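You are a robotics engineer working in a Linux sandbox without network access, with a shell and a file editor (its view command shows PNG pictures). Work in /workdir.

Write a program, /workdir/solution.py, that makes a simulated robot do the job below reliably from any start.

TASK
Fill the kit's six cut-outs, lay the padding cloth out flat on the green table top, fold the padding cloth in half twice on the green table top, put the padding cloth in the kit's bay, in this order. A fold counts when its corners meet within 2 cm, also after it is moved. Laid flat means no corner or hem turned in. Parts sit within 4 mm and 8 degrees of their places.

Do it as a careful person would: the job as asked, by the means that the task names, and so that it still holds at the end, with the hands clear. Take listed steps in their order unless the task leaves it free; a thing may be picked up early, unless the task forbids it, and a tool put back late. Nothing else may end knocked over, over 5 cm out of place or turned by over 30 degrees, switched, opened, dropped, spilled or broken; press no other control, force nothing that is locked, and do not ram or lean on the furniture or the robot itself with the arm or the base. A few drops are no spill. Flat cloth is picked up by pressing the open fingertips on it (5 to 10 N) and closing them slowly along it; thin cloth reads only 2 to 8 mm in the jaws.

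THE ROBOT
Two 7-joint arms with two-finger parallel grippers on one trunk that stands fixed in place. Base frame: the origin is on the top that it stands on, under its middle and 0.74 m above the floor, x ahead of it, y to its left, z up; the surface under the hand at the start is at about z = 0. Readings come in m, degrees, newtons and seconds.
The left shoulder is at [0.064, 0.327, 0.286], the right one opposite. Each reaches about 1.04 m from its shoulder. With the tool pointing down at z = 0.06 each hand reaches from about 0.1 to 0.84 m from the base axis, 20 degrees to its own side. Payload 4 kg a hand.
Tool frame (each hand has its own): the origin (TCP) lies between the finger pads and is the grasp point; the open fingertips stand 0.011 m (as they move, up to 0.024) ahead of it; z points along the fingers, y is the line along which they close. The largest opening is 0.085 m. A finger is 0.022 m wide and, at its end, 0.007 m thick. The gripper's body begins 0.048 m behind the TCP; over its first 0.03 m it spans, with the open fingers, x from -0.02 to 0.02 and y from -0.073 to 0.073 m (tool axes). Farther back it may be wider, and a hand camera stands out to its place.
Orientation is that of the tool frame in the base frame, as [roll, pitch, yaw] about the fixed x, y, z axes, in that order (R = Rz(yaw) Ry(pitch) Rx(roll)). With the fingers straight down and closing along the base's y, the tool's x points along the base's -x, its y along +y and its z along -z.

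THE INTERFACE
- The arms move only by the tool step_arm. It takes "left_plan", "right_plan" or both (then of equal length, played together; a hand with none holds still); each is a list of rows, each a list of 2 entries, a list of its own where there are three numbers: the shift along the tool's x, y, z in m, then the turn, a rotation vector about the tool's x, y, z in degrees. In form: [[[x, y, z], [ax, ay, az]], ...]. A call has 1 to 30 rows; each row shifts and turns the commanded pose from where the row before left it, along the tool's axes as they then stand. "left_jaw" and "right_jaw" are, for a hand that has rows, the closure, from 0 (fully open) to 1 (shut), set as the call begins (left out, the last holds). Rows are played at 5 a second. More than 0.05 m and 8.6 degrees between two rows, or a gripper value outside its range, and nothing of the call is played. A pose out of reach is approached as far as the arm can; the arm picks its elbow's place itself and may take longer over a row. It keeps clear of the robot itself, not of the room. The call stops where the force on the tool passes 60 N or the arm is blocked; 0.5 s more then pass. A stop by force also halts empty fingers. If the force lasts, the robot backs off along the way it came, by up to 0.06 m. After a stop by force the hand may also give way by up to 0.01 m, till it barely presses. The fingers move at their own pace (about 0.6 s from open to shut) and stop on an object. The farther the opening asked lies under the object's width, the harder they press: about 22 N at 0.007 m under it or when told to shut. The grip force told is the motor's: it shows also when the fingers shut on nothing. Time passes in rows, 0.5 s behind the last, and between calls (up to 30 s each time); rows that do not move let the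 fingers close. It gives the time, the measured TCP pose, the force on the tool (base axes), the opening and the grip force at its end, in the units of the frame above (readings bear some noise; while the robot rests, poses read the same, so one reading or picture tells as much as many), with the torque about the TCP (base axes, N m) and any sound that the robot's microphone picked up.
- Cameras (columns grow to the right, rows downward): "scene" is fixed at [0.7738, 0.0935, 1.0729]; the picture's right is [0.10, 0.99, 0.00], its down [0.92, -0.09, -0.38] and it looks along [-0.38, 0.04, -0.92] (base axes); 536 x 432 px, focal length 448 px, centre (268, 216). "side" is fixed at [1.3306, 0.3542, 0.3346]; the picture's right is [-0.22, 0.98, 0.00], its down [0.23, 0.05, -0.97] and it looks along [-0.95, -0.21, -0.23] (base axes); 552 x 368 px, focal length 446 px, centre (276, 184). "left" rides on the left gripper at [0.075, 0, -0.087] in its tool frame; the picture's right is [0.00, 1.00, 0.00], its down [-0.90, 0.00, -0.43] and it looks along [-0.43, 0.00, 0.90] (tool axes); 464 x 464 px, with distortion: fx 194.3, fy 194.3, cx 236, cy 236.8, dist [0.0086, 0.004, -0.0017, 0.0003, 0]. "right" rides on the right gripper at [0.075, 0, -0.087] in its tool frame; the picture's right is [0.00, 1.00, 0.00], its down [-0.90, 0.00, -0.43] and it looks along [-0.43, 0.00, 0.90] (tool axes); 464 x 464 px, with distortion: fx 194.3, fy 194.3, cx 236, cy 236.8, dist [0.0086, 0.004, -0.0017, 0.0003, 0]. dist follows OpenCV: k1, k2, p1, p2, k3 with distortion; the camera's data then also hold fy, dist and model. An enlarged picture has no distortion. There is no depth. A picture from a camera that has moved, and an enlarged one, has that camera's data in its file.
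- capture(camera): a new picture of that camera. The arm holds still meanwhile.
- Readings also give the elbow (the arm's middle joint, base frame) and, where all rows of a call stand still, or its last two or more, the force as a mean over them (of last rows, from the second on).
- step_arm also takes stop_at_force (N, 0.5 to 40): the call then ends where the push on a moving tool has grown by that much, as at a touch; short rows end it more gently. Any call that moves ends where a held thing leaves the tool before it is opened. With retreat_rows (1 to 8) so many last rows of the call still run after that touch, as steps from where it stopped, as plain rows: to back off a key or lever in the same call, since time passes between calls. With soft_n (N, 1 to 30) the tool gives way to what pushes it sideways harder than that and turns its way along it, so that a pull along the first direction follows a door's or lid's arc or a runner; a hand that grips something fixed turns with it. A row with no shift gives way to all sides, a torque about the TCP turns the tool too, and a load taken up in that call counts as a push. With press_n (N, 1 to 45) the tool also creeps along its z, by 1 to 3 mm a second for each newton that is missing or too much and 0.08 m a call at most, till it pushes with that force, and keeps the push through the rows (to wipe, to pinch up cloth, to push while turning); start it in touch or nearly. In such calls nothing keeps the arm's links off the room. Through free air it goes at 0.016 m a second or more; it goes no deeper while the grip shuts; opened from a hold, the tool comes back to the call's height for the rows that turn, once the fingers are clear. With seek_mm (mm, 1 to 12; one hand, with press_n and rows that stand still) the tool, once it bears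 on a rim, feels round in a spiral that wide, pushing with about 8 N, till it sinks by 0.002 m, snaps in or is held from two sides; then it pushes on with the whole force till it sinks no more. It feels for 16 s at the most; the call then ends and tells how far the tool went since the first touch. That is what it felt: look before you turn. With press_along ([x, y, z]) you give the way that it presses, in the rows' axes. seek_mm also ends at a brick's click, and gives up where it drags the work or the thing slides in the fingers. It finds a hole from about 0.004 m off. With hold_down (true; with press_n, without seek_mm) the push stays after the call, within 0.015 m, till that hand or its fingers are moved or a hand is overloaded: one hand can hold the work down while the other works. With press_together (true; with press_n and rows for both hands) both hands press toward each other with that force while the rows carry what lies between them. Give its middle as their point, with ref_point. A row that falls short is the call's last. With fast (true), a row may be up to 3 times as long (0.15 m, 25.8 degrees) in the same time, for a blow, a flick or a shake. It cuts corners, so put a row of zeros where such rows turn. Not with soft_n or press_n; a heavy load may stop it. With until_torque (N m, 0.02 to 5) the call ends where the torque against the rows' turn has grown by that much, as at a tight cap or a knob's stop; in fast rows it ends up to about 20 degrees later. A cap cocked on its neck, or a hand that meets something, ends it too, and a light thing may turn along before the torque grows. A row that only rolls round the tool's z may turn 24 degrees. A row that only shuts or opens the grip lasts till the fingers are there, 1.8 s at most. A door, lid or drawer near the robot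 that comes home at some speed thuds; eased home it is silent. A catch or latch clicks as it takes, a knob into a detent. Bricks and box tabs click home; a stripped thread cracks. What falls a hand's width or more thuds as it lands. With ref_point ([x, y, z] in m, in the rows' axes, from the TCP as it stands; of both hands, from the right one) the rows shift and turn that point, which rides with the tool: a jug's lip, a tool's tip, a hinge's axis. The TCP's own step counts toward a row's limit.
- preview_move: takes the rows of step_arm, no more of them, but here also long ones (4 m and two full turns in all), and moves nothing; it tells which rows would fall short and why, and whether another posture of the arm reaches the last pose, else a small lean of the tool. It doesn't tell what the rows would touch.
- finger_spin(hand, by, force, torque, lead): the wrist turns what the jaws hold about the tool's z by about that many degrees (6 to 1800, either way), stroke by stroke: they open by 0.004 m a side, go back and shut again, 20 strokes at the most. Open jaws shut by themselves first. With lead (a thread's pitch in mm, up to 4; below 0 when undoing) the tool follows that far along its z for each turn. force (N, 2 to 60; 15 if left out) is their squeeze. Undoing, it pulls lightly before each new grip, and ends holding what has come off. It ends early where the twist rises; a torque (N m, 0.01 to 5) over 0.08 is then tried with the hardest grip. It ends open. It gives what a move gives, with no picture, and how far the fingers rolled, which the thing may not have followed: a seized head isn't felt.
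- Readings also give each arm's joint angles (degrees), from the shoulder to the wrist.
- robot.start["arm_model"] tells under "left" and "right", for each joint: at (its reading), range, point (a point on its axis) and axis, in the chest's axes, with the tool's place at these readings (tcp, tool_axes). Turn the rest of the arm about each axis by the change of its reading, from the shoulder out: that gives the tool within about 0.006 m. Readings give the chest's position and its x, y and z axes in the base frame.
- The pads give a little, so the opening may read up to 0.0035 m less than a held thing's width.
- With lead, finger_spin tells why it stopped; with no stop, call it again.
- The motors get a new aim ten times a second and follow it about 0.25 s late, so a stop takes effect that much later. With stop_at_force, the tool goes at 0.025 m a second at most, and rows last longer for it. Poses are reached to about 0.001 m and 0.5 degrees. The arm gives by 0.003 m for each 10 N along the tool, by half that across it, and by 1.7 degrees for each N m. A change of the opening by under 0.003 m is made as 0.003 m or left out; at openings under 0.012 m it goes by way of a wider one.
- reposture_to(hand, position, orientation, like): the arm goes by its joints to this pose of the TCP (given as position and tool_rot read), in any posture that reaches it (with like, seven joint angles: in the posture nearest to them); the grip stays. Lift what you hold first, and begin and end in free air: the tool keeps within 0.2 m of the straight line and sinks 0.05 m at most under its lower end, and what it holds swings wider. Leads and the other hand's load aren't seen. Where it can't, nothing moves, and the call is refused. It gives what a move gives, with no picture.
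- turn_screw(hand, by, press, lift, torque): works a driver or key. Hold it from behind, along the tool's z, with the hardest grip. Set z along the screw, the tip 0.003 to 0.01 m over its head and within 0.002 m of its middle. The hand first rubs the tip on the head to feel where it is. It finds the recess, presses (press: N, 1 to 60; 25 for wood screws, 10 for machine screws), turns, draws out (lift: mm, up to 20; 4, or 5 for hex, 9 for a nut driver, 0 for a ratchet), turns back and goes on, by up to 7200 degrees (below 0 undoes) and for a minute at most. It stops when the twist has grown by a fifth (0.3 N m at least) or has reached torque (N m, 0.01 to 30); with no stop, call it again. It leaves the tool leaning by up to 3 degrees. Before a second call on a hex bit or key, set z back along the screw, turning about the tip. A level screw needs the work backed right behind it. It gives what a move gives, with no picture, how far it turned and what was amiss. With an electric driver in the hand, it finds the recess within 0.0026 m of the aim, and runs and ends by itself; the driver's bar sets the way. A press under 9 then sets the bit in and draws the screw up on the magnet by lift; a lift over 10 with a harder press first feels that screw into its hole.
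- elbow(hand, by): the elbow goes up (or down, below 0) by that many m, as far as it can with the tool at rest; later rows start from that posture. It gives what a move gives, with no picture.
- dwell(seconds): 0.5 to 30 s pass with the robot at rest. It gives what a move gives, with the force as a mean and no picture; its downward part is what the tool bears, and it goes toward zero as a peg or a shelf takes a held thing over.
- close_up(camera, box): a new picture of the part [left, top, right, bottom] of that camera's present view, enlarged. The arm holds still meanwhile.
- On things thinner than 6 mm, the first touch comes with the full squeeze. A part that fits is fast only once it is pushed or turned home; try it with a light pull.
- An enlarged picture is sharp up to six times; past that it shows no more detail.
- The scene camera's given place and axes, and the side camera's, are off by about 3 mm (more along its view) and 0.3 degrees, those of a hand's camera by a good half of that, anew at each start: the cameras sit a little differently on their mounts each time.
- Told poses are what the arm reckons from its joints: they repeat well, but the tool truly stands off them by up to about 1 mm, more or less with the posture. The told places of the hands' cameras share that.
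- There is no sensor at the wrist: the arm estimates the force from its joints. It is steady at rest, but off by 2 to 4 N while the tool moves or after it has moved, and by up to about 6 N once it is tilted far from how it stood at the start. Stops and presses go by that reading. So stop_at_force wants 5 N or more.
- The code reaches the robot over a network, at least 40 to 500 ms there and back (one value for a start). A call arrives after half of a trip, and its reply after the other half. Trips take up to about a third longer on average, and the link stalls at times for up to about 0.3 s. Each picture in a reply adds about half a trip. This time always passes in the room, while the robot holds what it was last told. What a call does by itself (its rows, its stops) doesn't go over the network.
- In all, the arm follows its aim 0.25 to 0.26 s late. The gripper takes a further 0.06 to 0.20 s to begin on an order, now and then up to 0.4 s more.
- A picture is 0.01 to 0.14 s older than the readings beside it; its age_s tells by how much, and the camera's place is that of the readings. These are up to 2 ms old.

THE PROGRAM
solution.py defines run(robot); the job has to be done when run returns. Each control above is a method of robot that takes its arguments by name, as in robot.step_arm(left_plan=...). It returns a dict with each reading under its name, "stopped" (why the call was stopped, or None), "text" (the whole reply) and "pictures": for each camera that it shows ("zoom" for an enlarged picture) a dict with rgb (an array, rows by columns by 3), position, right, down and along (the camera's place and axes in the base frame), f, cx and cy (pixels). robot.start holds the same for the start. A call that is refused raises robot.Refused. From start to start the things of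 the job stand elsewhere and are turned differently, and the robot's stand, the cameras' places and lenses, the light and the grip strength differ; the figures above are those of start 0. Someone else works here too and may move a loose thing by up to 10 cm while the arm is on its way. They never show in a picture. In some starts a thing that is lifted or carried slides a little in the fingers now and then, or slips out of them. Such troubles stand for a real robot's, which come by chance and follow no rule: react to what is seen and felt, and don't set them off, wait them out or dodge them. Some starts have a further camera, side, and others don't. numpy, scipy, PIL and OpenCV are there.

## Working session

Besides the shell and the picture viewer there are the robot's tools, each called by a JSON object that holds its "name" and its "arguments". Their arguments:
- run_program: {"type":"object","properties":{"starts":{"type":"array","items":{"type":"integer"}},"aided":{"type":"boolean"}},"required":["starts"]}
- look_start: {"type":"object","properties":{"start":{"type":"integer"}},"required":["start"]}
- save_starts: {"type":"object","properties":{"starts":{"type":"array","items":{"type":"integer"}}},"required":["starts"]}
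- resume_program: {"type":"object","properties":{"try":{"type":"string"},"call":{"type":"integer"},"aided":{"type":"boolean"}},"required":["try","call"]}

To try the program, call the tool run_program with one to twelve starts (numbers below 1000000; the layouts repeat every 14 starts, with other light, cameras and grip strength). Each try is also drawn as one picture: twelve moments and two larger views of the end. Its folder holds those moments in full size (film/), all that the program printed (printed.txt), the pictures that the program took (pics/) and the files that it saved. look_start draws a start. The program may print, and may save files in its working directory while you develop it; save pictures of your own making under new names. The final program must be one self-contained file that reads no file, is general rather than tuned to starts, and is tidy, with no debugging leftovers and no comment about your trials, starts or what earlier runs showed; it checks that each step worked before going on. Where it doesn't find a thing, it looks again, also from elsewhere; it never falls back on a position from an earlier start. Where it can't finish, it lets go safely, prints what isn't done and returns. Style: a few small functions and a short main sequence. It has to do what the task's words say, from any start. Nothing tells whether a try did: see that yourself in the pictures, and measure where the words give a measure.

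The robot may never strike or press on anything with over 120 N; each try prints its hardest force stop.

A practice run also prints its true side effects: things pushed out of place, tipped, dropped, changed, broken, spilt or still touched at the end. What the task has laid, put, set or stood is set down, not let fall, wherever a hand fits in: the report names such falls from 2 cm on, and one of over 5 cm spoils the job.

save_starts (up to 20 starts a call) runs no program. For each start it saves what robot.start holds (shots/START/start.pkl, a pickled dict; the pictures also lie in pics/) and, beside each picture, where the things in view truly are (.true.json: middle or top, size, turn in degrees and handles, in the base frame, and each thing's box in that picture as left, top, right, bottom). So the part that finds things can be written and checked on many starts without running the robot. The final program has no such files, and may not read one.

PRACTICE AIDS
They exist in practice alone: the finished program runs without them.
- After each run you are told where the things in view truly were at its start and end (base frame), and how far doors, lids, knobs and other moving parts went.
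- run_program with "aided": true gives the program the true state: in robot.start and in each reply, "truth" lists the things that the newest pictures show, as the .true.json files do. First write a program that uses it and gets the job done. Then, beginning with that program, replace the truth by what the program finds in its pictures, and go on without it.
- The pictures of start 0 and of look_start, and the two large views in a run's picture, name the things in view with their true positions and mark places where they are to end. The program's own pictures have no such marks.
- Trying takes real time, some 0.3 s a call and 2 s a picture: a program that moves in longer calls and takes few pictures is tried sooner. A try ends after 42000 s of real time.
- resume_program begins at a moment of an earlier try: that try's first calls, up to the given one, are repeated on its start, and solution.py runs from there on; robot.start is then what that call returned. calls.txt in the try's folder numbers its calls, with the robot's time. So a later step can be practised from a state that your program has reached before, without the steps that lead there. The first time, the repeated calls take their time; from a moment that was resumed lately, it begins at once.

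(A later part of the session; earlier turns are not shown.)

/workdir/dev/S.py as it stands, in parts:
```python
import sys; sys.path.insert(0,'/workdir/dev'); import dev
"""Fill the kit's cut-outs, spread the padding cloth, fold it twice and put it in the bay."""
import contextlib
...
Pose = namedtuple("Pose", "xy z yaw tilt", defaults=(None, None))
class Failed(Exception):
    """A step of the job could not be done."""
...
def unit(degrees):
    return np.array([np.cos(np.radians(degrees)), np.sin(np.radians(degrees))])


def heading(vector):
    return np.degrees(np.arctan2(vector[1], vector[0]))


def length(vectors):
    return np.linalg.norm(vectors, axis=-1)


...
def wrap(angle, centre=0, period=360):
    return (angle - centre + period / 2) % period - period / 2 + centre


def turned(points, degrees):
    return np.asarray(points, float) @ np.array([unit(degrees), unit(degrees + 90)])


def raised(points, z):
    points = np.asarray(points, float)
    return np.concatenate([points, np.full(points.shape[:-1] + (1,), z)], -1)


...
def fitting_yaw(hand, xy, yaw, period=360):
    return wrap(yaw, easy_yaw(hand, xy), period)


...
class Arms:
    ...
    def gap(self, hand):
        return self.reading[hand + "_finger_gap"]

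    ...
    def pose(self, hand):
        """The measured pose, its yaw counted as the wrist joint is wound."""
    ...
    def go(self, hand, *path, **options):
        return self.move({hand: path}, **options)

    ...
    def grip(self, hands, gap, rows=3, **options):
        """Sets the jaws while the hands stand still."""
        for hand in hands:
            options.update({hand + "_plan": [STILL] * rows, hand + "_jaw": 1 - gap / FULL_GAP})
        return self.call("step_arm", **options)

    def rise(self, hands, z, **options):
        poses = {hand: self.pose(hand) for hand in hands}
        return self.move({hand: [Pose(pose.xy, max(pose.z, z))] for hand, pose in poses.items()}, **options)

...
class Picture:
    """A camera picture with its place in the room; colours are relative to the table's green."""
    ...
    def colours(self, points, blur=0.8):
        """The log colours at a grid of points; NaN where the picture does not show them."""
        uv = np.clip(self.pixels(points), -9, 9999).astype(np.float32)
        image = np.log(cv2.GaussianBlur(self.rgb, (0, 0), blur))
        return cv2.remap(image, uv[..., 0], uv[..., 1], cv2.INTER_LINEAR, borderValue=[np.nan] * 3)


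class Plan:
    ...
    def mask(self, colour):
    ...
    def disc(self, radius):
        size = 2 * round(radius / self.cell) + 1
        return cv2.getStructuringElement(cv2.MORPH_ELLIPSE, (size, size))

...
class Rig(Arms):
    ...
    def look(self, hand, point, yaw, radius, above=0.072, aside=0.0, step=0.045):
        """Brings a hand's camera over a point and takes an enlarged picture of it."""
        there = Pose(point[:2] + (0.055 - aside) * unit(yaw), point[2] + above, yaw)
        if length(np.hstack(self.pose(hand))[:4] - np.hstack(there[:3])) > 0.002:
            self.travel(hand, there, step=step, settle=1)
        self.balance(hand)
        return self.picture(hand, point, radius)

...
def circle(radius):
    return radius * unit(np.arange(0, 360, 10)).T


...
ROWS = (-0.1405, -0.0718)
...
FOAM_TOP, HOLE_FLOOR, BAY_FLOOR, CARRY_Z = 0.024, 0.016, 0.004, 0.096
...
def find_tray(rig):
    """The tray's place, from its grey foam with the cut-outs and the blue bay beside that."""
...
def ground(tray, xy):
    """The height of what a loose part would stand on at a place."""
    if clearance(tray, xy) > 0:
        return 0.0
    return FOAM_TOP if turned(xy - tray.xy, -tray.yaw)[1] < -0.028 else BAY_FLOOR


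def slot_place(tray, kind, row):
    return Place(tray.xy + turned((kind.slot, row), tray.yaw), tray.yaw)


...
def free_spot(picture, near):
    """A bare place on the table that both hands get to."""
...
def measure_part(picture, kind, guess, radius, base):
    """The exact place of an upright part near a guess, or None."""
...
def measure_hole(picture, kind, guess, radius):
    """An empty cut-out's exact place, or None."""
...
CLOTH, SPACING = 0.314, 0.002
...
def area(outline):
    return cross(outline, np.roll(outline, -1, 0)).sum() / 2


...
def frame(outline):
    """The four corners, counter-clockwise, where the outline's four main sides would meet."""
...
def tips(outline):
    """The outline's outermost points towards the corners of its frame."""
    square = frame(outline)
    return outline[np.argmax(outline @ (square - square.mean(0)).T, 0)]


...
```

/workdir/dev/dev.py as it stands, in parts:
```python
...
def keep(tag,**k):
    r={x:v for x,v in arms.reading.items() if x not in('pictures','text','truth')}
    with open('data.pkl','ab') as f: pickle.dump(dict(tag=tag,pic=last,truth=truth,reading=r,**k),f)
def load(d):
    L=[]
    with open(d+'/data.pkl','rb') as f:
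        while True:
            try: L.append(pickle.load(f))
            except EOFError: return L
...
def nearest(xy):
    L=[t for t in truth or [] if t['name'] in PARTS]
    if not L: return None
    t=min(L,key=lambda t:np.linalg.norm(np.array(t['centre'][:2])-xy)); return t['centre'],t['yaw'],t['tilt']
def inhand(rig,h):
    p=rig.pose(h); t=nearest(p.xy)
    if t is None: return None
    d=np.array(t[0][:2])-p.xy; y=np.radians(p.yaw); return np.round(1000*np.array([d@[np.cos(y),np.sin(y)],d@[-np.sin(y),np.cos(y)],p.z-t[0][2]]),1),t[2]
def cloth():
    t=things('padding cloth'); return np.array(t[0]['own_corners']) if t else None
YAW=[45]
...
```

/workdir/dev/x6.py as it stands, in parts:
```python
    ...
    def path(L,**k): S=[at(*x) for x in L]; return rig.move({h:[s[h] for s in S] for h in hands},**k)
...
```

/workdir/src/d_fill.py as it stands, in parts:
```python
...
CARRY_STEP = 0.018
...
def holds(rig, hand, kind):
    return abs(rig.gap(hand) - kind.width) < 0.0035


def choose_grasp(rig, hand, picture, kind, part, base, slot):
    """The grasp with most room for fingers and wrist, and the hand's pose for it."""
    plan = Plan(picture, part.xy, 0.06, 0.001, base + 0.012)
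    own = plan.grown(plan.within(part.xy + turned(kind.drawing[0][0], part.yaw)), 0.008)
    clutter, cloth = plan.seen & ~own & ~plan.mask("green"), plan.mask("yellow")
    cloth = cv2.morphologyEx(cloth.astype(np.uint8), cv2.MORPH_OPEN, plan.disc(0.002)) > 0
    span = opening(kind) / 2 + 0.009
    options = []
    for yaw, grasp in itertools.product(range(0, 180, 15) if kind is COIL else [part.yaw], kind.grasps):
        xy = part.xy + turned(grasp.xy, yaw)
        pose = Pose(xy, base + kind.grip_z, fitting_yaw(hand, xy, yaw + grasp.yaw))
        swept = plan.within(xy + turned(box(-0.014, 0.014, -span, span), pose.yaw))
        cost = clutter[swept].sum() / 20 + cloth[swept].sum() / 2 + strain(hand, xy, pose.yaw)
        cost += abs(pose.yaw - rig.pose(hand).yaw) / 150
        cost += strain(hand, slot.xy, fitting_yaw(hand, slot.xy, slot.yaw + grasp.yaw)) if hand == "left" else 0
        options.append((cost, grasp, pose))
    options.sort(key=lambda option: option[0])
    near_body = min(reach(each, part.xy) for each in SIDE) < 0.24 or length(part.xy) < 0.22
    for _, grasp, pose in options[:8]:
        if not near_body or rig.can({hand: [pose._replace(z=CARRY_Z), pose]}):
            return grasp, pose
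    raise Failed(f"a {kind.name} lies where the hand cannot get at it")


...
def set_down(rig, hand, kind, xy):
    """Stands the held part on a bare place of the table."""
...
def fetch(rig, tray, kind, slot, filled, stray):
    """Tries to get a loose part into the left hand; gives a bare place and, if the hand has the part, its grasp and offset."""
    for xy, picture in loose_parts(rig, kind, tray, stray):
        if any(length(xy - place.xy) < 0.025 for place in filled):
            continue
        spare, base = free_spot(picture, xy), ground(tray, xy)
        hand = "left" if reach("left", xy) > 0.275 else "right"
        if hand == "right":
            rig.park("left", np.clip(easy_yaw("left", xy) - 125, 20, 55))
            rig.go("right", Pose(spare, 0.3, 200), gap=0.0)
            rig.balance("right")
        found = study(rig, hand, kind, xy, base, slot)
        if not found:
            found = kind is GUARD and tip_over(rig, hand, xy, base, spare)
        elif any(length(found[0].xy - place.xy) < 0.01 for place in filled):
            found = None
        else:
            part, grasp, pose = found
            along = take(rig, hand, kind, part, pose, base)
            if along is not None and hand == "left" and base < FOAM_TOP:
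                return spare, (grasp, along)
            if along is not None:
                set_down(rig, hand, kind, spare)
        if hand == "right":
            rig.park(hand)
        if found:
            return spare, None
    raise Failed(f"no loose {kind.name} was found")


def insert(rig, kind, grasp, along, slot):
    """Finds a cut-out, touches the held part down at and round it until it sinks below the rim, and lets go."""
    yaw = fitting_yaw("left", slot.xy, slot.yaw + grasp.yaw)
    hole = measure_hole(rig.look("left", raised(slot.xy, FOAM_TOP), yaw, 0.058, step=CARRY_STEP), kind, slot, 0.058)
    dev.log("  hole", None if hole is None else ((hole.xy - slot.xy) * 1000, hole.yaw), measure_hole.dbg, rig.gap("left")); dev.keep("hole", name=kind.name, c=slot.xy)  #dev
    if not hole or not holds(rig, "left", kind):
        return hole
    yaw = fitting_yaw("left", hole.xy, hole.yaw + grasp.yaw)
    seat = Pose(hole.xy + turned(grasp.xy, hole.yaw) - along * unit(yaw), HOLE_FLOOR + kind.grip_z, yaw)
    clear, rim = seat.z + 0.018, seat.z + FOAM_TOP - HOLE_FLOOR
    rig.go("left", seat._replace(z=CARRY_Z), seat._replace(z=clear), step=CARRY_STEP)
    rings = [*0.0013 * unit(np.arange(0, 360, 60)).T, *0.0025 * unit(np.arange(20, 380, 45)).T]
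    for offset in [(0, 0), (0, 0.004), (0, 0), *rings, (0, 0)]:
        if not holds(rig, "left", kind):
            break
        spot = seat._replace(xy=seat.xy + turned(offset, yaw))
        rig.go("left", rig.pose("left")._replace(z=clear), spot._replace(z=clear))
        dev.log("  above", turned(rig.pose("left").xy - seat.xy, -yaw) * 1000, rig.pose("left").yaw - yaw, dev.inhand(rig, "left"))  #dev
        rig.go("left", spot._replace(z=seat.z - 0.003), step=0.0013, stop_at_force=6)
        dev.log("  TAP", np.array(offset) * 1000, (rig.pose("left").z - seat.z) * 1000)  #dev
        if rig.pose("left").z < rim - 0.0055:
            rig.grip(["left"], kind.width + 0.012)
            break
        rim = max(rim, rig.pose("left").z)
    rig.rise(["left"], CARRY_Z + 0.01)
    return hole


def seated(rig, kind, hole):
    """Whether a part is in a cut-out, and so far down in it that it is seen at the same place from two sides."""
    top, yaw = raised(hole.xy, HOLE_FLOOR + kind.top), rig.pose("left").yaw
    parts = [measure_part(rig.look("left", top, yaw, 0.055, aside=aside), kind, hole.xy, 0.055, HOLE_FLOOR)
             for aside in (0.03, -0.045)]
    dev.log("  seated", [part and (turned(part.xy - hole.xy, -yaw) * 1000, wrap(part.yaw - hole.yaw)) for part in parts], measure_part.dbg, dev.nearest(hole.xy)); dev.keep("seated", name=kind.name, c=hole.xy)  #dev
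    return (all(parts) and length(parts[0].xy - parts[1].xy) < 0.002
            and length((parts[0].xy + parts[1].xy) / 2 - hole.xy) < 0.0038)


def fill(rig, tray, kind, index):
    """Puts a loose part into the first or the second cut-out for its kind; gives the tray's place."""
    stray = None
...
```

```bash
cd /workdir && for d in runs/086_*; do echo "== $d"; grep -E "FILL|seated" $d/log.txt | python3 -c "
import sys,re
k=None;out=[]
for l in sys.stdin:
    if 'FILL' in l: k=l.split()[2]; continue
    n=[float(x) for x in re.findall(r'-?\d+\.?\d*(?:e-?\d+)?',l)]
    if 'None' in l: out.append(k+' None:'+l.split('seated')[1].strip()[:150]); continue
    out.append('%s(%.1f %.1f|%.1f %.1f|z%d)'%(k[0],n[1]-n[4],n[2]-n[5],(n[1]+n[4])/2,(n[2]+n[5])/2,n[11]*1000))
print(' '.join(out))"; done
```

```text
== runs/086_start0
c(1.3 -0.0|-0.2 -0.8|z29) c(1.5 0.1|-0.2 -1.1|z29) b(0.8 0.0|0.4 -0.2|z26) b(-0.3 0.4|0.6 -0.2|z26) g(0.9 0.0|1.3 -0.0|z34) g(-0.6 -0.2|-1.2 0.3|z34)
== runs/086_start1
c(-0.6 -0.1|-0.1 0.3|z29) c(-0.4 -0.1|-0.2 -0.2|z29) b(-2.2 -0.3|-0.2 0.2|z26) b(-1.8 -0.0|0.2 0.2|z26) b(-1.3 0.1|0.4 0.0|z26) g(-1.6 0.1|-0.8 0.0|z34) g(-1.8 0.0|-0.2 -0.4|z34)
== runs/086_start10
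== runs/086_start13
c(1.4 -0.5|-0.7 -0.5|z29) c(1.6 -0.0|-0.2 -0.1|z29) b(-0.4 -0.2|0.1 -0.3|z26) b(0.2 0.1|0.4 0.0|z26) g(-0.4 -0.0|-1.3 -0.3|z34) g(-0.1 0.2|-0.8 0.4|z34)
== runs/086_start2
c(-0.5 0.1|-0.2 -0.8|z29) c(-0.4 0.2|0.3 -0.1|z29) b(-2.1 0.4|-0.1 -0.5|z26) b(-1.5 0.4|0.7 -0.3|z26) b(-2.3 0.1|1.2 -0.4|z26) b(-1.3 0.2|0.3 -0.6|z26) g(-0.5 0.6|1.2 0.3|z34) g(-2.0 -0.1|-0.7 0.1|z34)
== runs/086_start3
c(0.4 0.0|-0.7 0.7|z29) c(-0.1 0.2|-0.1 -0.4|z29) b(-1.8 -0.1|0.0 0.2|z26) b(-1.3 -0.1|-0.1 0.2|z26) g(-1.2 -0.2|1.0 -0.4|z34) g(-0.7 0.1|0.2 -0.9|z34)
== runs/086_start4
== runs/086_start5
c(-0.0 -0.5|-0.7 -0.8|z29) c(-0.0 -0.5|-0.7 -0.3|z29) b(-0.9 -0.5|0.1 -0.3|z26) b(-1.8 -0.6|0.0 0.2|z26) g(-0.3 -0.5|-0.4 -0.9|z34) g(-1.5 -0.7|-0.8 0.1|z34)
== runs/086_start6
c(-0.8 0.1|-0.1 -0.2|z29) c(-0.7 0.1|0.3 0.4|z29) b(-1.9 -0.2|0.4 0.1|z26) b(-2.2 0.0|0.3 0.4|z26)
== runs/086_start7
c(2.0 -0.4|-0.6 -0.2|z29) c(2.1 -0.1|-0.6 0.6|z29) c(1.8 -0.1|0.2 0.3|z29) c(1.6 -0.4|0.4 1.0|z29) b(0.4 -0.3|0.5 0.3|z26) b(0.2 0.1|-0.0 -0.1|z26) g(0.3 -0.7|0.2 0.4|z34) g(0.6 -0.1|-0.8 0.2|z34)
== runs/086_start8
== runs/086_start9
c(1.0 0.1|-0.4 0.7|z29) c(1.3 -0.1|-0.2 0.4|z29) b(-0.1 0.3|0.1 -0.2|z26) b(-1.2 -0.2|-0.2 0.0|z26) g(1.3 0.4|-0.2 -0.1|z34) g(1.6 0.6|-0.3 1.0|z34)Traceback (most recent call last):
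  File "<string>", line 8, in <module>
    out.append('%s(%.1f %.1f|%.1f %.1f|z%d)'%(k[0],n[1]-n[4],n[2]-n[5],(n[1]+n[4])/2,(n[2]+n[5])/2,n[11]*1000))
                                                   ~^^^
IndexError: list index out of range
Traceback (most recent call last):
  File "<string>", line 8, in <module>
    out.append('%s(%.1f %.1f|%.1f %.1f|z%d)'%(k[0],n[1]-n[4],n[2]-n[5],(n[1]+n[4])/2,(n[2]+n[5])/2,n[11]*1000))
                                                   ~^^^
IndexError: list index out of range
Traceback (most recent call last):
  File "<string>", line 8, in <module>
    out.append('%s(%.1f %.1f|%.1f %.1f|z%d)'%(k[0],n[1]-n[4],n[2]-n[5],(n[1]+n[4])/2,(n[2]+n[5])/2,n[11]*1000))
                                                   ~^^^
IndexError: list index out of range
```

```bash
cd /workdir && awk '$1>=800 && $1<=830' runs/086_start5/log.txt | cut -c1-260; grep -h "stopped" runs/086_*/log.txt | cut -c1-170 | sed -E 's/^ *[0-9]+ *//' | sed -E 's/row [0-9]+/row N/' | sort | uniq -c; grep -n "short" runs/086_start3/log.txt runs/086_start6/log.txt | cut -c1-300
```

```text
  809   # SURVEY area 0.98 (424 -6 1) (421 -298 1) (146 -335 1) (121 -37 1) open 0.97 top 0.016 sides [292 278 299 304] diag [431 398]
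  809 frame [316. 309. 309. 314.] [440. 443.] hems [312. 302. 294. 287.] missing [30.  4.  5. 16.]
  818    stopped: stopped in row 17 (right hand): the force on the tool passed its limit at 107 N (the readings are from after the stop) (hand on the other arm); the commanded pose is now the measured one
  820    short left 0.04867 [0.4874 0.0885 0.064 ] 94.97 at [ 0.4475  0.116   0.0598 93.3464  2.9052 -1.7341] [23.1 39.4 -8.6 102 8.2 42.7 50.5]
  820    short right 0.04444 [0.2713 0.0697 0.062 ] 275 at [  0.3134   0.0666   0.076  268.0165   0.6056  -2.7227] [39 40.3 -26 101.1 22.1 41.7 12.4]
  820   # brushed (424 -6 1) (421 -298 1) (146 -335 1) (121 -37 1) open 0.97 top 0.016 sides [292 278 299 304] diag [431 398]
      8 stopped: stopped in row N (left hand): the held thing left the tool; the commanded pose is now the measured one
      1 stopped: stopped in row N (right hand): the force on the tool passed its limit at 107 N (the readings are from after the stop) (hand on the other arm); the comm
      1 stopped: stopped in row N (right hand): the held thing left the tool; the commanded pose is now the measured one
runs/086_start3/log.txt:28:  172    short right 0.02617 [0.1462 0.3116 0.088 ] 199.6 at [  0.1653   0.3032   0.1038 199.6998   0.222   -0.0267] [86.2 55.8 14.6 55.3 -13 70.3 -53.8]
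runs/086_start3/log.txt:31:  174    short right 0.0263 [0.146  0.3111 0.088 ] 199.6 at [  0.1652   0.3042   0.1046 199.5997   0.2555  -0.1213] [86.2 55.8 14.5 55 -13 70.4 -53.8]
runs/086_start6/log.txt:72:  379    short right 0.07664 [0.0393 0.2664 0.088 ] 207.8 at [  0.065    0.2091   0.132  206.2055   0.2307   1.1166] [78.9 42.6 -18.4 79.5 13.8 61.1 -73.5]
runs/086_start6/log.txt:74:  381    short right 0.1122 [0.065  0.2091 0.3   ] None at [  0.0652   0.2092   0.1878 206.0999   0.1338  -0.0458] [78.7 38.3 -19 76.5 12.6 67.2 -72.6]
```

```bash
cd /workdir && for s in 4 8 10; do echo "== $s"; grep -E "seated" runs/086_start$s/log.txt | cut -c1-170 | head -7; done; awk '$1>=150 && $1<=260' runs/086_start4/log.txt | cut -c1-170 | head -40; awk '$1>=210' runs/086_start6/log.txt | cut -c1-150
```

```text
== 4
   56   seated [[[-0.9735  0.2116] -45] [[-0.4568  0.2329] -45]] [0.9036 1] [[0.647 0.165 0.029] -144 0]
   84   seated [[[ 0.4548 -0.0496] -45] [[ 1.1101 -0.3987] -45]] [0.8669 1] [[0.598 0.215 0.029] 54 0]
  123   seated [[[-1.4755 -0.1191] -0.05524] [[ 2.1387 -0.2716] -0.1732]] [0.5931 0.8421] [[0.698 0.217 0.026] 45 0]
  450 FAILED a buckle could not be seated
== 8
   64   seated [[[-0.1164  0.5266] -45] [[0.6246 0.726 ] -45]] [0.895 1] [[0.646 0.166 0.029] 35 0]
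   99   seated [[[ 0.5399 -0.1601] -45] [[ 1.4397 -0.2352] -45]] [0.8642 1] [[0.598 0.215 0.029] 85 0]
  136   seated [[[-1.995  -0.1135] -0.03516] [[ 1.1743 -0.0794] -0.0863]] [0.4369 0.9737] [[0.698 0.217 0.026] 45 0]
  544 FAILED a buckle could not be seated
== 10
   56   seated [[[-0.466  -0.4121] -45] [[ 0.3258 -0.399 ] -45]] [0.8862 1] [[0.647 0.166 0.029] -42 0]
  133   seated [[[-0.4292 -1.5993] -45] [[ 0.329  -1.5612] -45]] [0.8613 1] [[0.599 0.215 0.029] -49 0]
  169   seated [[[-0.2397  0.3105] -0.2664] [[2.1563 0.3109] -0.2194]] [0.5924 0.7632] [[0.697 0.218 0.026] 45 0]
  492 FAILED a buckle could not be seated
  151   study left buckle [0.34 0.13] 89.9 [[0.3399 0.1321] 344.2] [0.7785 1]
  152   study left buckle [0.3399 0.1321] 74.16 [[0.3397 0.1319] 344.4] [0.7647 1]
  154   again None [0.6081 0.3684]
  157   grip 0.0341 -0.9329 [[-0.9  0.3 21.1] 0]
  163   hole None [0.5574 0.8293] 0.0341
  174 tray 0.8164 [0.597 0.315] 45
  178   study left buckle [0.498 0.1  ] 180.1 [[0.4966 0.0997] 44.68] [0.6955 0.9474]
  180   study left buckle [0.4966 0.0997] 134.7 [[0.4965 0.0989] 44.68] [0.7497 0.9474]
  182   again [ 0.0605 -0.1711] [0.6946 0.9211]
  185   grip 0.0341 -0.4819 [[-0.9  0.1 20.5] 0]
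  190   hole None [0.5578 0.8293] 0.0341
  204 tray 0.8183 [0.594 0.315] 45
  208   study left buckle [ 0.362 -0.09 ] 179.6 [[ 0.3648 -0.0954] 44.88] [0.7393 0.9211]
  211   study left buckle [ 0.3648 -0.0954] 134.9 [[ 0.3649 -0.0962] 44.9] [0.7766 0.9474]
  212   again [0.3841 0.0201] [0.7212 0.8684]
  216   grip 0.0341 -0.1098 [[ 0.8  0.2 21.8] 0]
  223   hole None [0.5638 0.8293] 0.0341
  234 tray 0.8166 [0.597 0.315] 45
  239   study left buckle [0.448 0.106] 179.9 [[0.4474 0.1056] 45.13] [0.7096 0.9211]
  241   study left buckle [0.4474 0.1056] 135.1 [[0.4477 0.1047] 44.99] [0.7236 0.8947]
  242   again [ 2.2614 -1.8785] [0.6886 0.7105]
  246   grip 0.0341 0.07033 [[ 0.1 -0.1 21.2] 0]
  251   hole None [0.5597 0.8293] 0.0341
  210   again [ 4.5975 -2.3388] [0.6087 0.7632]
  214   grip 0.0341 -0.4944 [[-0.6  0.4 21.4] 0]
  237   study left buckle [0.364 0.092] 180.2 [[0.3365 0.1034] 67.75] [0.6595 0.8947]
  239   study left buckle [0.3365 0.1034] 157.8 [[0.3356 0.1033] 247.6] [0.6555 0.9211]
  240   again [ 6.7197 -2.8768] [0.5957 0.7105]
  244   grip 0.0341 0.2829 [[ 0.7  0.3 21.4] 0]
  252   hole [[-0.2979 -3.7478] 89.97] [0.923 0.7927] 0.0341
  255   above [ 0.5811 -0.7521] 0.1269 [[ 1.2 -0.  26.6] 1]
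  257   TAP [0 0] 12.8
  258   above [-1.0212  4.1472] 0.1271 [[ 0.8  0.1 25.8] 1]
  260   TAP [0. 4.] 13.4
  261   above [0.1807 0.0477] -0.3728 [[ 0.6  0.2 26. ] 1]
  264   TAP [0 0] 5.7
  271   seated [[[-0.7801  0.3957] 179.9] [[1.4021 0.3638] -0.09758]] [0.5998 0.9474] [[0.372 0.546 0.026] 90 0]
  277 tray 0.751 [0.303 0.543] 90
  283   study left buckle [0.3708 0.5456] 179.9 [[0.3735 0.5454] 89.81] [0.5055 0.8947]
  284   study left buckle [0.3735 0.5454] 179.8 [[0.3738 0.545 ] 89.53] [0.5297 0.9474]
  286   again [4.4735 0.2796] [0.5549 0.7632]
  290   grip 0.0247 -1.024 [[ 1.6  0.4 31.4] 0]
  321   study right buckle [0.332 0.334] 199.8 None [0.2277 0]
  350   study left buckle [0.452 0.028] 149.9 None [0.4168 0]
  352   study left buckle [0.458 0.2  ] 150.1 None [0.4049 0]
  354   study left buckle [0.372 0.268] 150 None [0.4588 0]
  356   study left buckle [0.318 0.106] 150 None [0.4354 0]
  359   study left buckle [0.468 0.41 ] 150 None [0.4914 0.2105]
  362   study left buckle [0.318 0.18 ] 150.1 None [0.4136 0]
  364   study left buckle [ 0.208 -0.058] 150.1 None [0.3691 0.05263]
  379    short right 0.07664 [0.0393 0.2664 0.088 ] 207.8 at [  0.065    0.2091   0.132  206.2055   0.2307   1.1166] [78.9 42.6 -18.4 79.5 13.8 61.1 -
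  379   study right buckle [0.088 0.292] 207.8 None [0.4542 0.1316]
  381    short right 0.1122 [0.065  0.2091 0.3   ] None at [  0.0652   0.2092   0.1878 206.0999   0.1338  -0.0458] [78.7 38.3 -19 76.5 12.6 67.2 -72.6
  391   study left buckle [0.33  0.506] 179.9 None [0.5053 0]
  391 FAILED no loose buckle was found
  395 END real 345.2
```

```bash
cd /workdir && python3 - <<'E'
p='src/d_fill.py'; s=open(p).read()
s=s.replace('''    clutter, cloth = plan.seen & ~own & ~plan.mask("green"), plan.mask("yellow")
    cloth = cv2.morphologyEx(cloth.astype(np.uint8), cv2.MORPH_OPEN, plan.disc(0.002)) > 0
''','''    clutter = plan.seen & ~own & ~plan.mask("green" if base < HOLE_FLOOR else "grey")
    cloth = cv2.morphologyEx(plan.mask("yellow").astype(np.uint8), cv2.MORPH_OPEN, plan.disc(0.002)) > 0
''')
s=s.replace('''        spare, base = free_spot(picture, xy), ground(tray, xy)
''','''        spare, base = free_spot(picture, xy), HOLE_FLOOR if length(xy - slot.xy) < 0.025 else ground(tray, xy)
''')
s=s.replace('hand == "left" and base < FOAM_TOP:','hand == "left" and base < HOLE_FLOOR:')
a=s.index('def insert('); 
s=s[:a]+'''def insert(rig, kind, grasp, along, slot):
    """Touches the held part down at and round a cut-out until it sinks below the rim; gives the cut-out's place if it did."""
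    yaw = fitting_yaw("left", slot.xy, slot.yaw + grasp.yaw)
    hole = measure_hole(rig.look("left", raised(slot.xy, FOAM_TOP), yaw, 0.058, step=CARRY_STEP), kind, slot, 0.058)
    dev.log("  hole", None if hole is None else ((hole.xy - slot.xy) * 1000, hole.yaw), measure_hole.dbg, rig.gap("left")); dev.keep("hole", name=kind.name, c=slot.xy)  #dev
    if not hole or not holds(rig, "left", kind):
        return None
    yaw = fitting_yaw("left", hole.xy, hole.yaw + grasp.yaw)
    seat = Pose(hole.xy + turned(grasp.xy, hole.yaw) - along * unit(yaw), HOLE_FLOOR + kind.grip_z, yaw)
    clear, rim, sunk = seat.z + 0.018, seat.z + FOAM_TOP - HOLE_FLOOR, False
    rig.go("left", seat._replace(z=CARRY_Z), seat._replace(z=clear), step=CARRY_STEP)
    rings = [*0.0013 * unit(np.arange(0, 360, 60)).T, *0.0025 * unit(np.arange(20, 380, 45)).T]
    for offset in [(0, 0), (0, 0.004), (0, 0), *rings, (0, 0)]:
        if sunk or not holds(rig, "left", kind):
            break
        spot = seat._replace(xy=seat.xy + turned(offset, yaw))
        rig.go("left", rig.pose("left")._replace(z=clear), spot._replace(z=clear))
        dev.log("  above", turned(rig.pose("left").xy - seat.xy, -yaw) * 1000, rig.pose("left").yaw - yaw, dev.inhand(rig, "left"))  #dev
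        rig.go("left", spot._replace(z=seat.z - 0.003), step=0.0013, stop_at_force=6)
        sunk, rim = rig.pose("left").z < rim - 0.0055 and holds(rig, "left", kind), max(rim, rig.pose("left").z)
        dev.log("  TAP", np.array(offset) * 1000, (rig.pose("left").z - seat.z) * 1000)  #dev
    if sunk:
        rig.grip(["left"], kind.width + 0.012)
    rig.rise(["left"], CARRY_Z + 0.01)
    return hole if sunk else None


def seated(rig, kind, hole):
    """Whether a part is seen upright in a cut-out."""
    picture = rig.look("left", raised(hole.xy, HOLE_FLOOR + kind.top), rig.pose("left").yaw, 0.055)
    part = measure_part(picture, kind, hole.xy, 0.055, HOLE_FLOOR)
    dev.log("  seated", part and (turned(part.xy - hole.xy, -hole.yaw) * 1000, wrap(part.yaw - hole.yaw)), measure_part.dbg, dev.nearest(hole.xy)); dev.keep("seated", name=kind.name, c=hole.xy)  #dev
    return part and length(part.xy - hole.xy) < 0.0038


def fill(rig, tray, kind, index):
    """Puts a loose part into the first or the second cut-out for its kind; gives the tray's place."""
    stray = None
    for _ in range(12):
        *filled, slot = [slot_place(tray, kind, row) for row in ROWS[:index + 1]]
        (spare, held), stray = fetch(rig, tray, kind, slot, filled, stray), None
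        if not held:
            continue
        hole = holds(rig, "left", kind) and insert(rig, kind, *held, slot)
        if holds(rig, "left", kind):
            set_down(rig, "left", kind, spare)
        else:
            stray = rig.pose("left").xy
            if hole and seated(rig, kind, hole):
                return tray
        tray = find_tray(rig)
    raise Failed(f"a {kind.name} could not be seated")
'''
open(p,'w').write(s)
E
grep -E "frame|brushed|stretched|laid|hem |SURVEY" runs/086_start0/log.txt | awk '$1>=470' | sed -E 's/(\([-0-9]+ [-0-9]+ [-0-9]+\) ){4}//; s/\. / /g' | cut -c1-135 | head -70; python3 dev/vw.py 6 300 cloth '086_start0@4:22'
```

```text
  483   # SURVEY area 0.97 open 0.94 top 0.026 sides [306 278 293 302] diag [442 390]
  483 frame [296 319 320 306.] [446 431.] hems [284 316 308 301.] missing [ 9  9  5 18.]
  503   # stretched 42 open 0.93 top 0.026 sides [297 272 295 297] diag [446 371]
  520 frame [306 315 313 306.] [449 427.] hems [283 309 299 304.] missing [ 8 20  4 15.]
  537   # brushed open 0.89 top 0.027 sides [270 257 292 284] diag [402 376]
  559 frame [274 288 319 310.] [424 417.] hems [259 292 307 303.] missing [13 13  6 23.]
  577   # brushed open 0.9 top 0.02 sides [287 275 305 308] diag [408 422]
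  599 frame [307 314 307 298.] [410 456.] hems [284 311 302 303.] missing [ 9 25  3  8.]
  599 hem cost 0.2932
  599 hem [0.1327 0.0325] [ 0.3373 -0.1955] 87.96 93.64 c0@6mm c3@17mm way 225 turn 3.318
  643   # laid open 0.94 top 0.025 sides [297 281 301 263] diag [422 384]
  667   # SURVEY area 0.98 open 0.96 top 0.024 sides [297 281 299 293] diag [435 391]
  667 frame [315 315 305 312.] [435 446.] hems [291 315 290 309.] missing [ 2 23  7  9.]
  685   # brushed open 0.9 top 0.025 sides [286 268 295 294] diag [402 405]
  706 hem cost 1.461
  706 hem [0.1359 0.0986] [ 0.34   -0.1207] 89.21 95.74 c0@4mm c3@18mm way 225 turn 2.312
  751   # laid open 0.94 top 0.035 sides [314 309 299 263] diag [429 405]
  775   # SURVEY area 0.99 open 0.97 top 0.025 sides [315 308 297 299] diag [443 418]
  775 frame [313 316 314 313.] [447 441.] hems [307 316 298 308.] missing [2 4 8 9.]
  793   # stretched 28 open 0.98 top 0.013 sides [317 308 297 300] diag [443 420]
  817 frame [311 317 318 313.] [447 444.] hems [305 317 301 313.] missing [ 2  4  5 12.]
  836   # stretched 21 open 0.98 top 0.013 sides [315 313 297 300] diag [446 420]
  854 frame [314 318 316 312.] [448 442.] hems [312 316 301 311.] missing [ 1  2  5 10.]
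  854 hem cost 0.8257
  854 hem [0.5758 0.0737] [0.3514 0.2953] 81.48 87.5 c2@2mm c1@3mm way 45 turn -0.1302
  907   # SURVEY area 0.76 open 0.75 top 0.023 sides [161 296 290 298] diag [397 333]
  907 hem cost 0.9588
  980   # laid open 0.53 top 0.026 sides [303 213 177 215] diag [356 109]
 1004   # SURVEY area 0.55 open 0.55 top 0.029 sides [299 210 182 209] diag [360 110]
 1004 hem cost 0.9281
 1004 hem [ 0.289  -0.1881] [0.4734 0.0582] 80.65 97.01 c0@7mm c1@4mm way 45 turn 82.23
 1048   # laid open 0.91 top 0.032 sides [262 305 295 280] diag [425 379]
 1073   # SURVEY area 0.96 open 0.93 top 0.017 sides [294 308 295 287] diag [439 396]
 1073 frame [300 312 316 303.] [443 427.] hems [301 310 314 291.] missing [ 7  2  1 20.]
 1090   # brushed open 0.92 top 0.015 sides [304 305 290 295] diag [411 432]
 1111 hem cost 1.452
 1111 hem [0.3424 0.2833] [0.1422 0.0478] 101 73.14 c1@4mm c2@2mm way 225 turn 85.85
 1156   # laid open 0.93 top 0.024 sides [308 273 279 297] diag [418 399]
 1182   # SURVEY area 0.96 open 0.94 top 0.019 sides [306 305 280 297] diag [439 399]
 1182 frame [308 319 305 302.] [430 442.] hems [300 314 306 297.] missing [10  5  5  6.]
 1199   # stretched 29 open 0.98 top 0.019 sides [303 307 294 297] diag [444 404]
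 1218 frame [309 316 314 314.] [439 447.] hems [299 310 314 309.] missing [13  5  3  2.]
 1237   # stretched 27 open 0.98 top 0.019 sides [309 308 294 300] diag [446 408]
 1255 frame [315 319 311 311.] [441 446.] hems [302 315 313 308.] missing [13  2  3  4.]
 1255 hem cost 0.9974
 1255 hem [0.5646 0.0711] [0.3587 0.2961] 123.4 88.33 c3@15mm c0@4mm way 45 turn 2.017
 1299   # laid open 0.97 top 0.023 sides [307 309 297 272] diag [436 400]
 1326   # SURVEY area 1.00 open 0.98 top 0.019 sides [307 308 293 284] diag [441 400]
 1326 frame [311 317 317 312.] [440 449.] hems [293 315 314 309.] missing [17  2  5  1.]
 1345   # stretched 33 open 0.98 top 0.019 sides [310 306 290 293] diag [443 403]
 1362 frame [316 318 313 309.] [442 447.] hems [300 315 313 306.] missing [14  3  4  3.]
 1380   # stretched 26 open 0.99 top 0.019 sides [311 307 291 295] diag [445 404]
 1399 frame [317 318 314 310.] [442 448.] hems [301 317 313 305.] missing [15  2  5  4.]
 1416   # stretched 21 open 0.99 top 0.019 sides [311 307 298 293] diag [447 406]
 1434 frame [316 315 316 316.] [444 450.] hems [298 316 311 313.] missing [16  3  5  1.]
 1434 hem cost 0.6771
 1434 hem [0.1399 0.0675] [ 0.3534 -0.1555] 106.3 85.92 c1@7mm c2@2mm way 225 turn 1.137
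 1480   # laid open 0.96 top 0.023 sides [313 269 286 296] diag [426 397]
 1507   # SURVEY area 0.98 open 0.97 top 0.02 sides [311 296 292 296] diag [445 398]
 1507 frame [318 319 304 306.] [437 445.] hems [302 317 301 307.] missing [16  2  3  5.]
 1525   # stretched 25 open 0.97 top 0.043 sides [305 313 293 295] diag [448 403]
 1545 frame [317 316 313 313.] [440 450.] hems [299 314 307 311.] missing [17  2  8  2.]
 1564   # stretched 27 open 0.99 top 0.015 sides [307 312 293 297] diag [447 406]
 1580 frame [317 319 312 312.] [443 448.] hems [302 314 309 309.] missing [15  2  8  3.]
 1580 hem cost 0.9189
 1653   # laid open 0.49 top 0.028 sides [299 219 192 246] diag [361 63]
```

View /workdir/dev/m1.png

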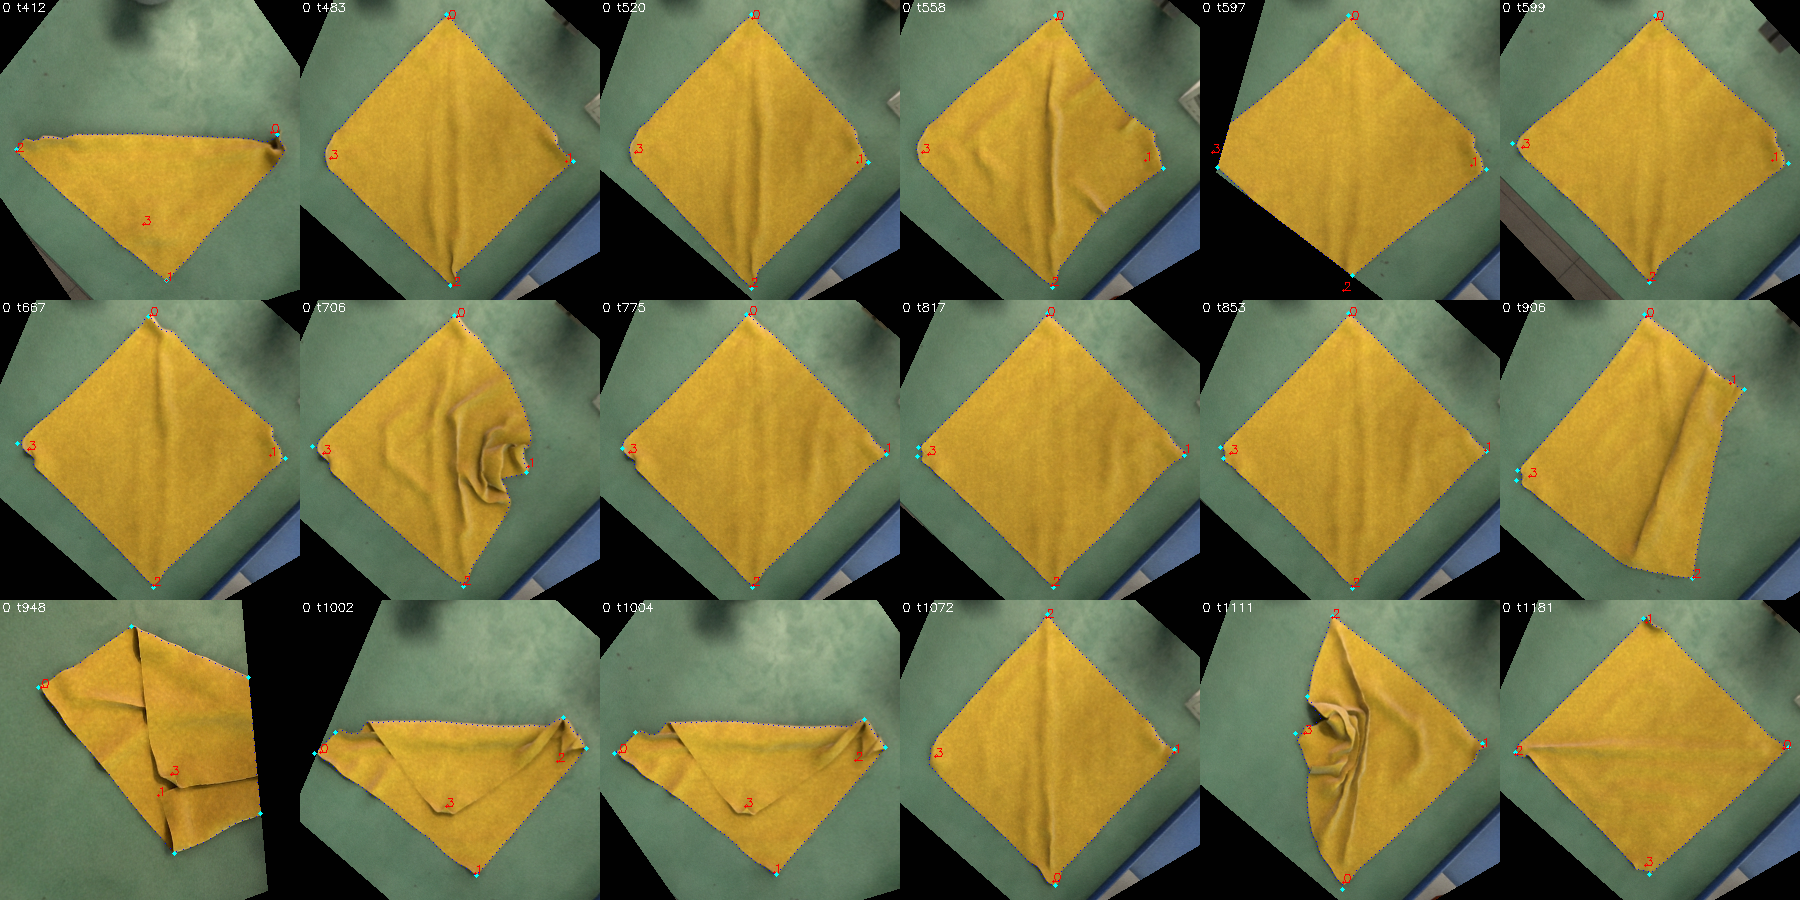

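```bash
cd /workdir && cat > dev/t18.py <<'E'
import sys,glob; sys.path.insert(0,'/workdir/dev')
from S import *
# corner zooms of nearly open cloth
tiles=[]
for r in sys.argv[1:]:
    r,_,sl=r.partition('@')
    D=[d for d in dev.load('runs/'+r) if d['tag']=='cloth' and d['outline'] is not None and area(d['outline'])>0.9*CLOTH**2]
    if sl: D=eval('D['+sl+']')
    for d in D:
        t=[t for t in d['truth'] if t['name']=='padding cloth'][0]; C=np.array(t['own_corners'])
        p=Picture(d['pic'],1.0); F=frame(d['outline']); T=tips(d['outline'])
        for k,c in enumerate(C):
            i=length(F-c[:2]).argmin(); e=length(F[i]-c[:2])
            if e<0.013: continue
            out=unit(heading(F[i]-F.mean(0))); g=np.linspace(-0.045,0.045,200); ctr=F[i]-0.025*out
            X=ctr+g[None,:,None]*unit(heading(out)-90)-g[:,None,None]*out
            im=np.nan_to_num(np.exp(p.colours(raised(X,0.003),0.5))); im=np.clip(im/np.percentile(im[...,0],95)*235,0,255).astype(np.uint8)[...,::-1].copy()
            px=lambda q:(int(100+(q-ctr)@unit(heading(out)-90)/0.00045),int(100-(q-ctr)@out/0.00045))
            cv2.circle(im,px(c[:2]),3,(0,0,255),-1); cv2.circle(im,px(F[i]),3,(255,255,0),-1)
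            cv2.putText(im,'%s t%d c%d z%d e%d m%d'%(r[9:],d['reading']['time'],k,c[2]*1000,e*1000,1000*length(F[i]-T[i])),(2,12),0,0.4,(255,255,255))
            tiles.append(im)
n=9; tiles=tiles[:54]; tiles+=[np.zeros_like(tiles[0])]*(-len(tiles)%n)
cv2.imwrite('dev/m1.png',np.vstack([np.hstack(tiles[i:i+n]) for i in range(0,len(tiles),n)]))
E
python3 dev/t18.py 086_start0@::2 086_start5@::2 086_start2@::2 086_start1@::2 086_start7@::2
```

```text
(no output)
```

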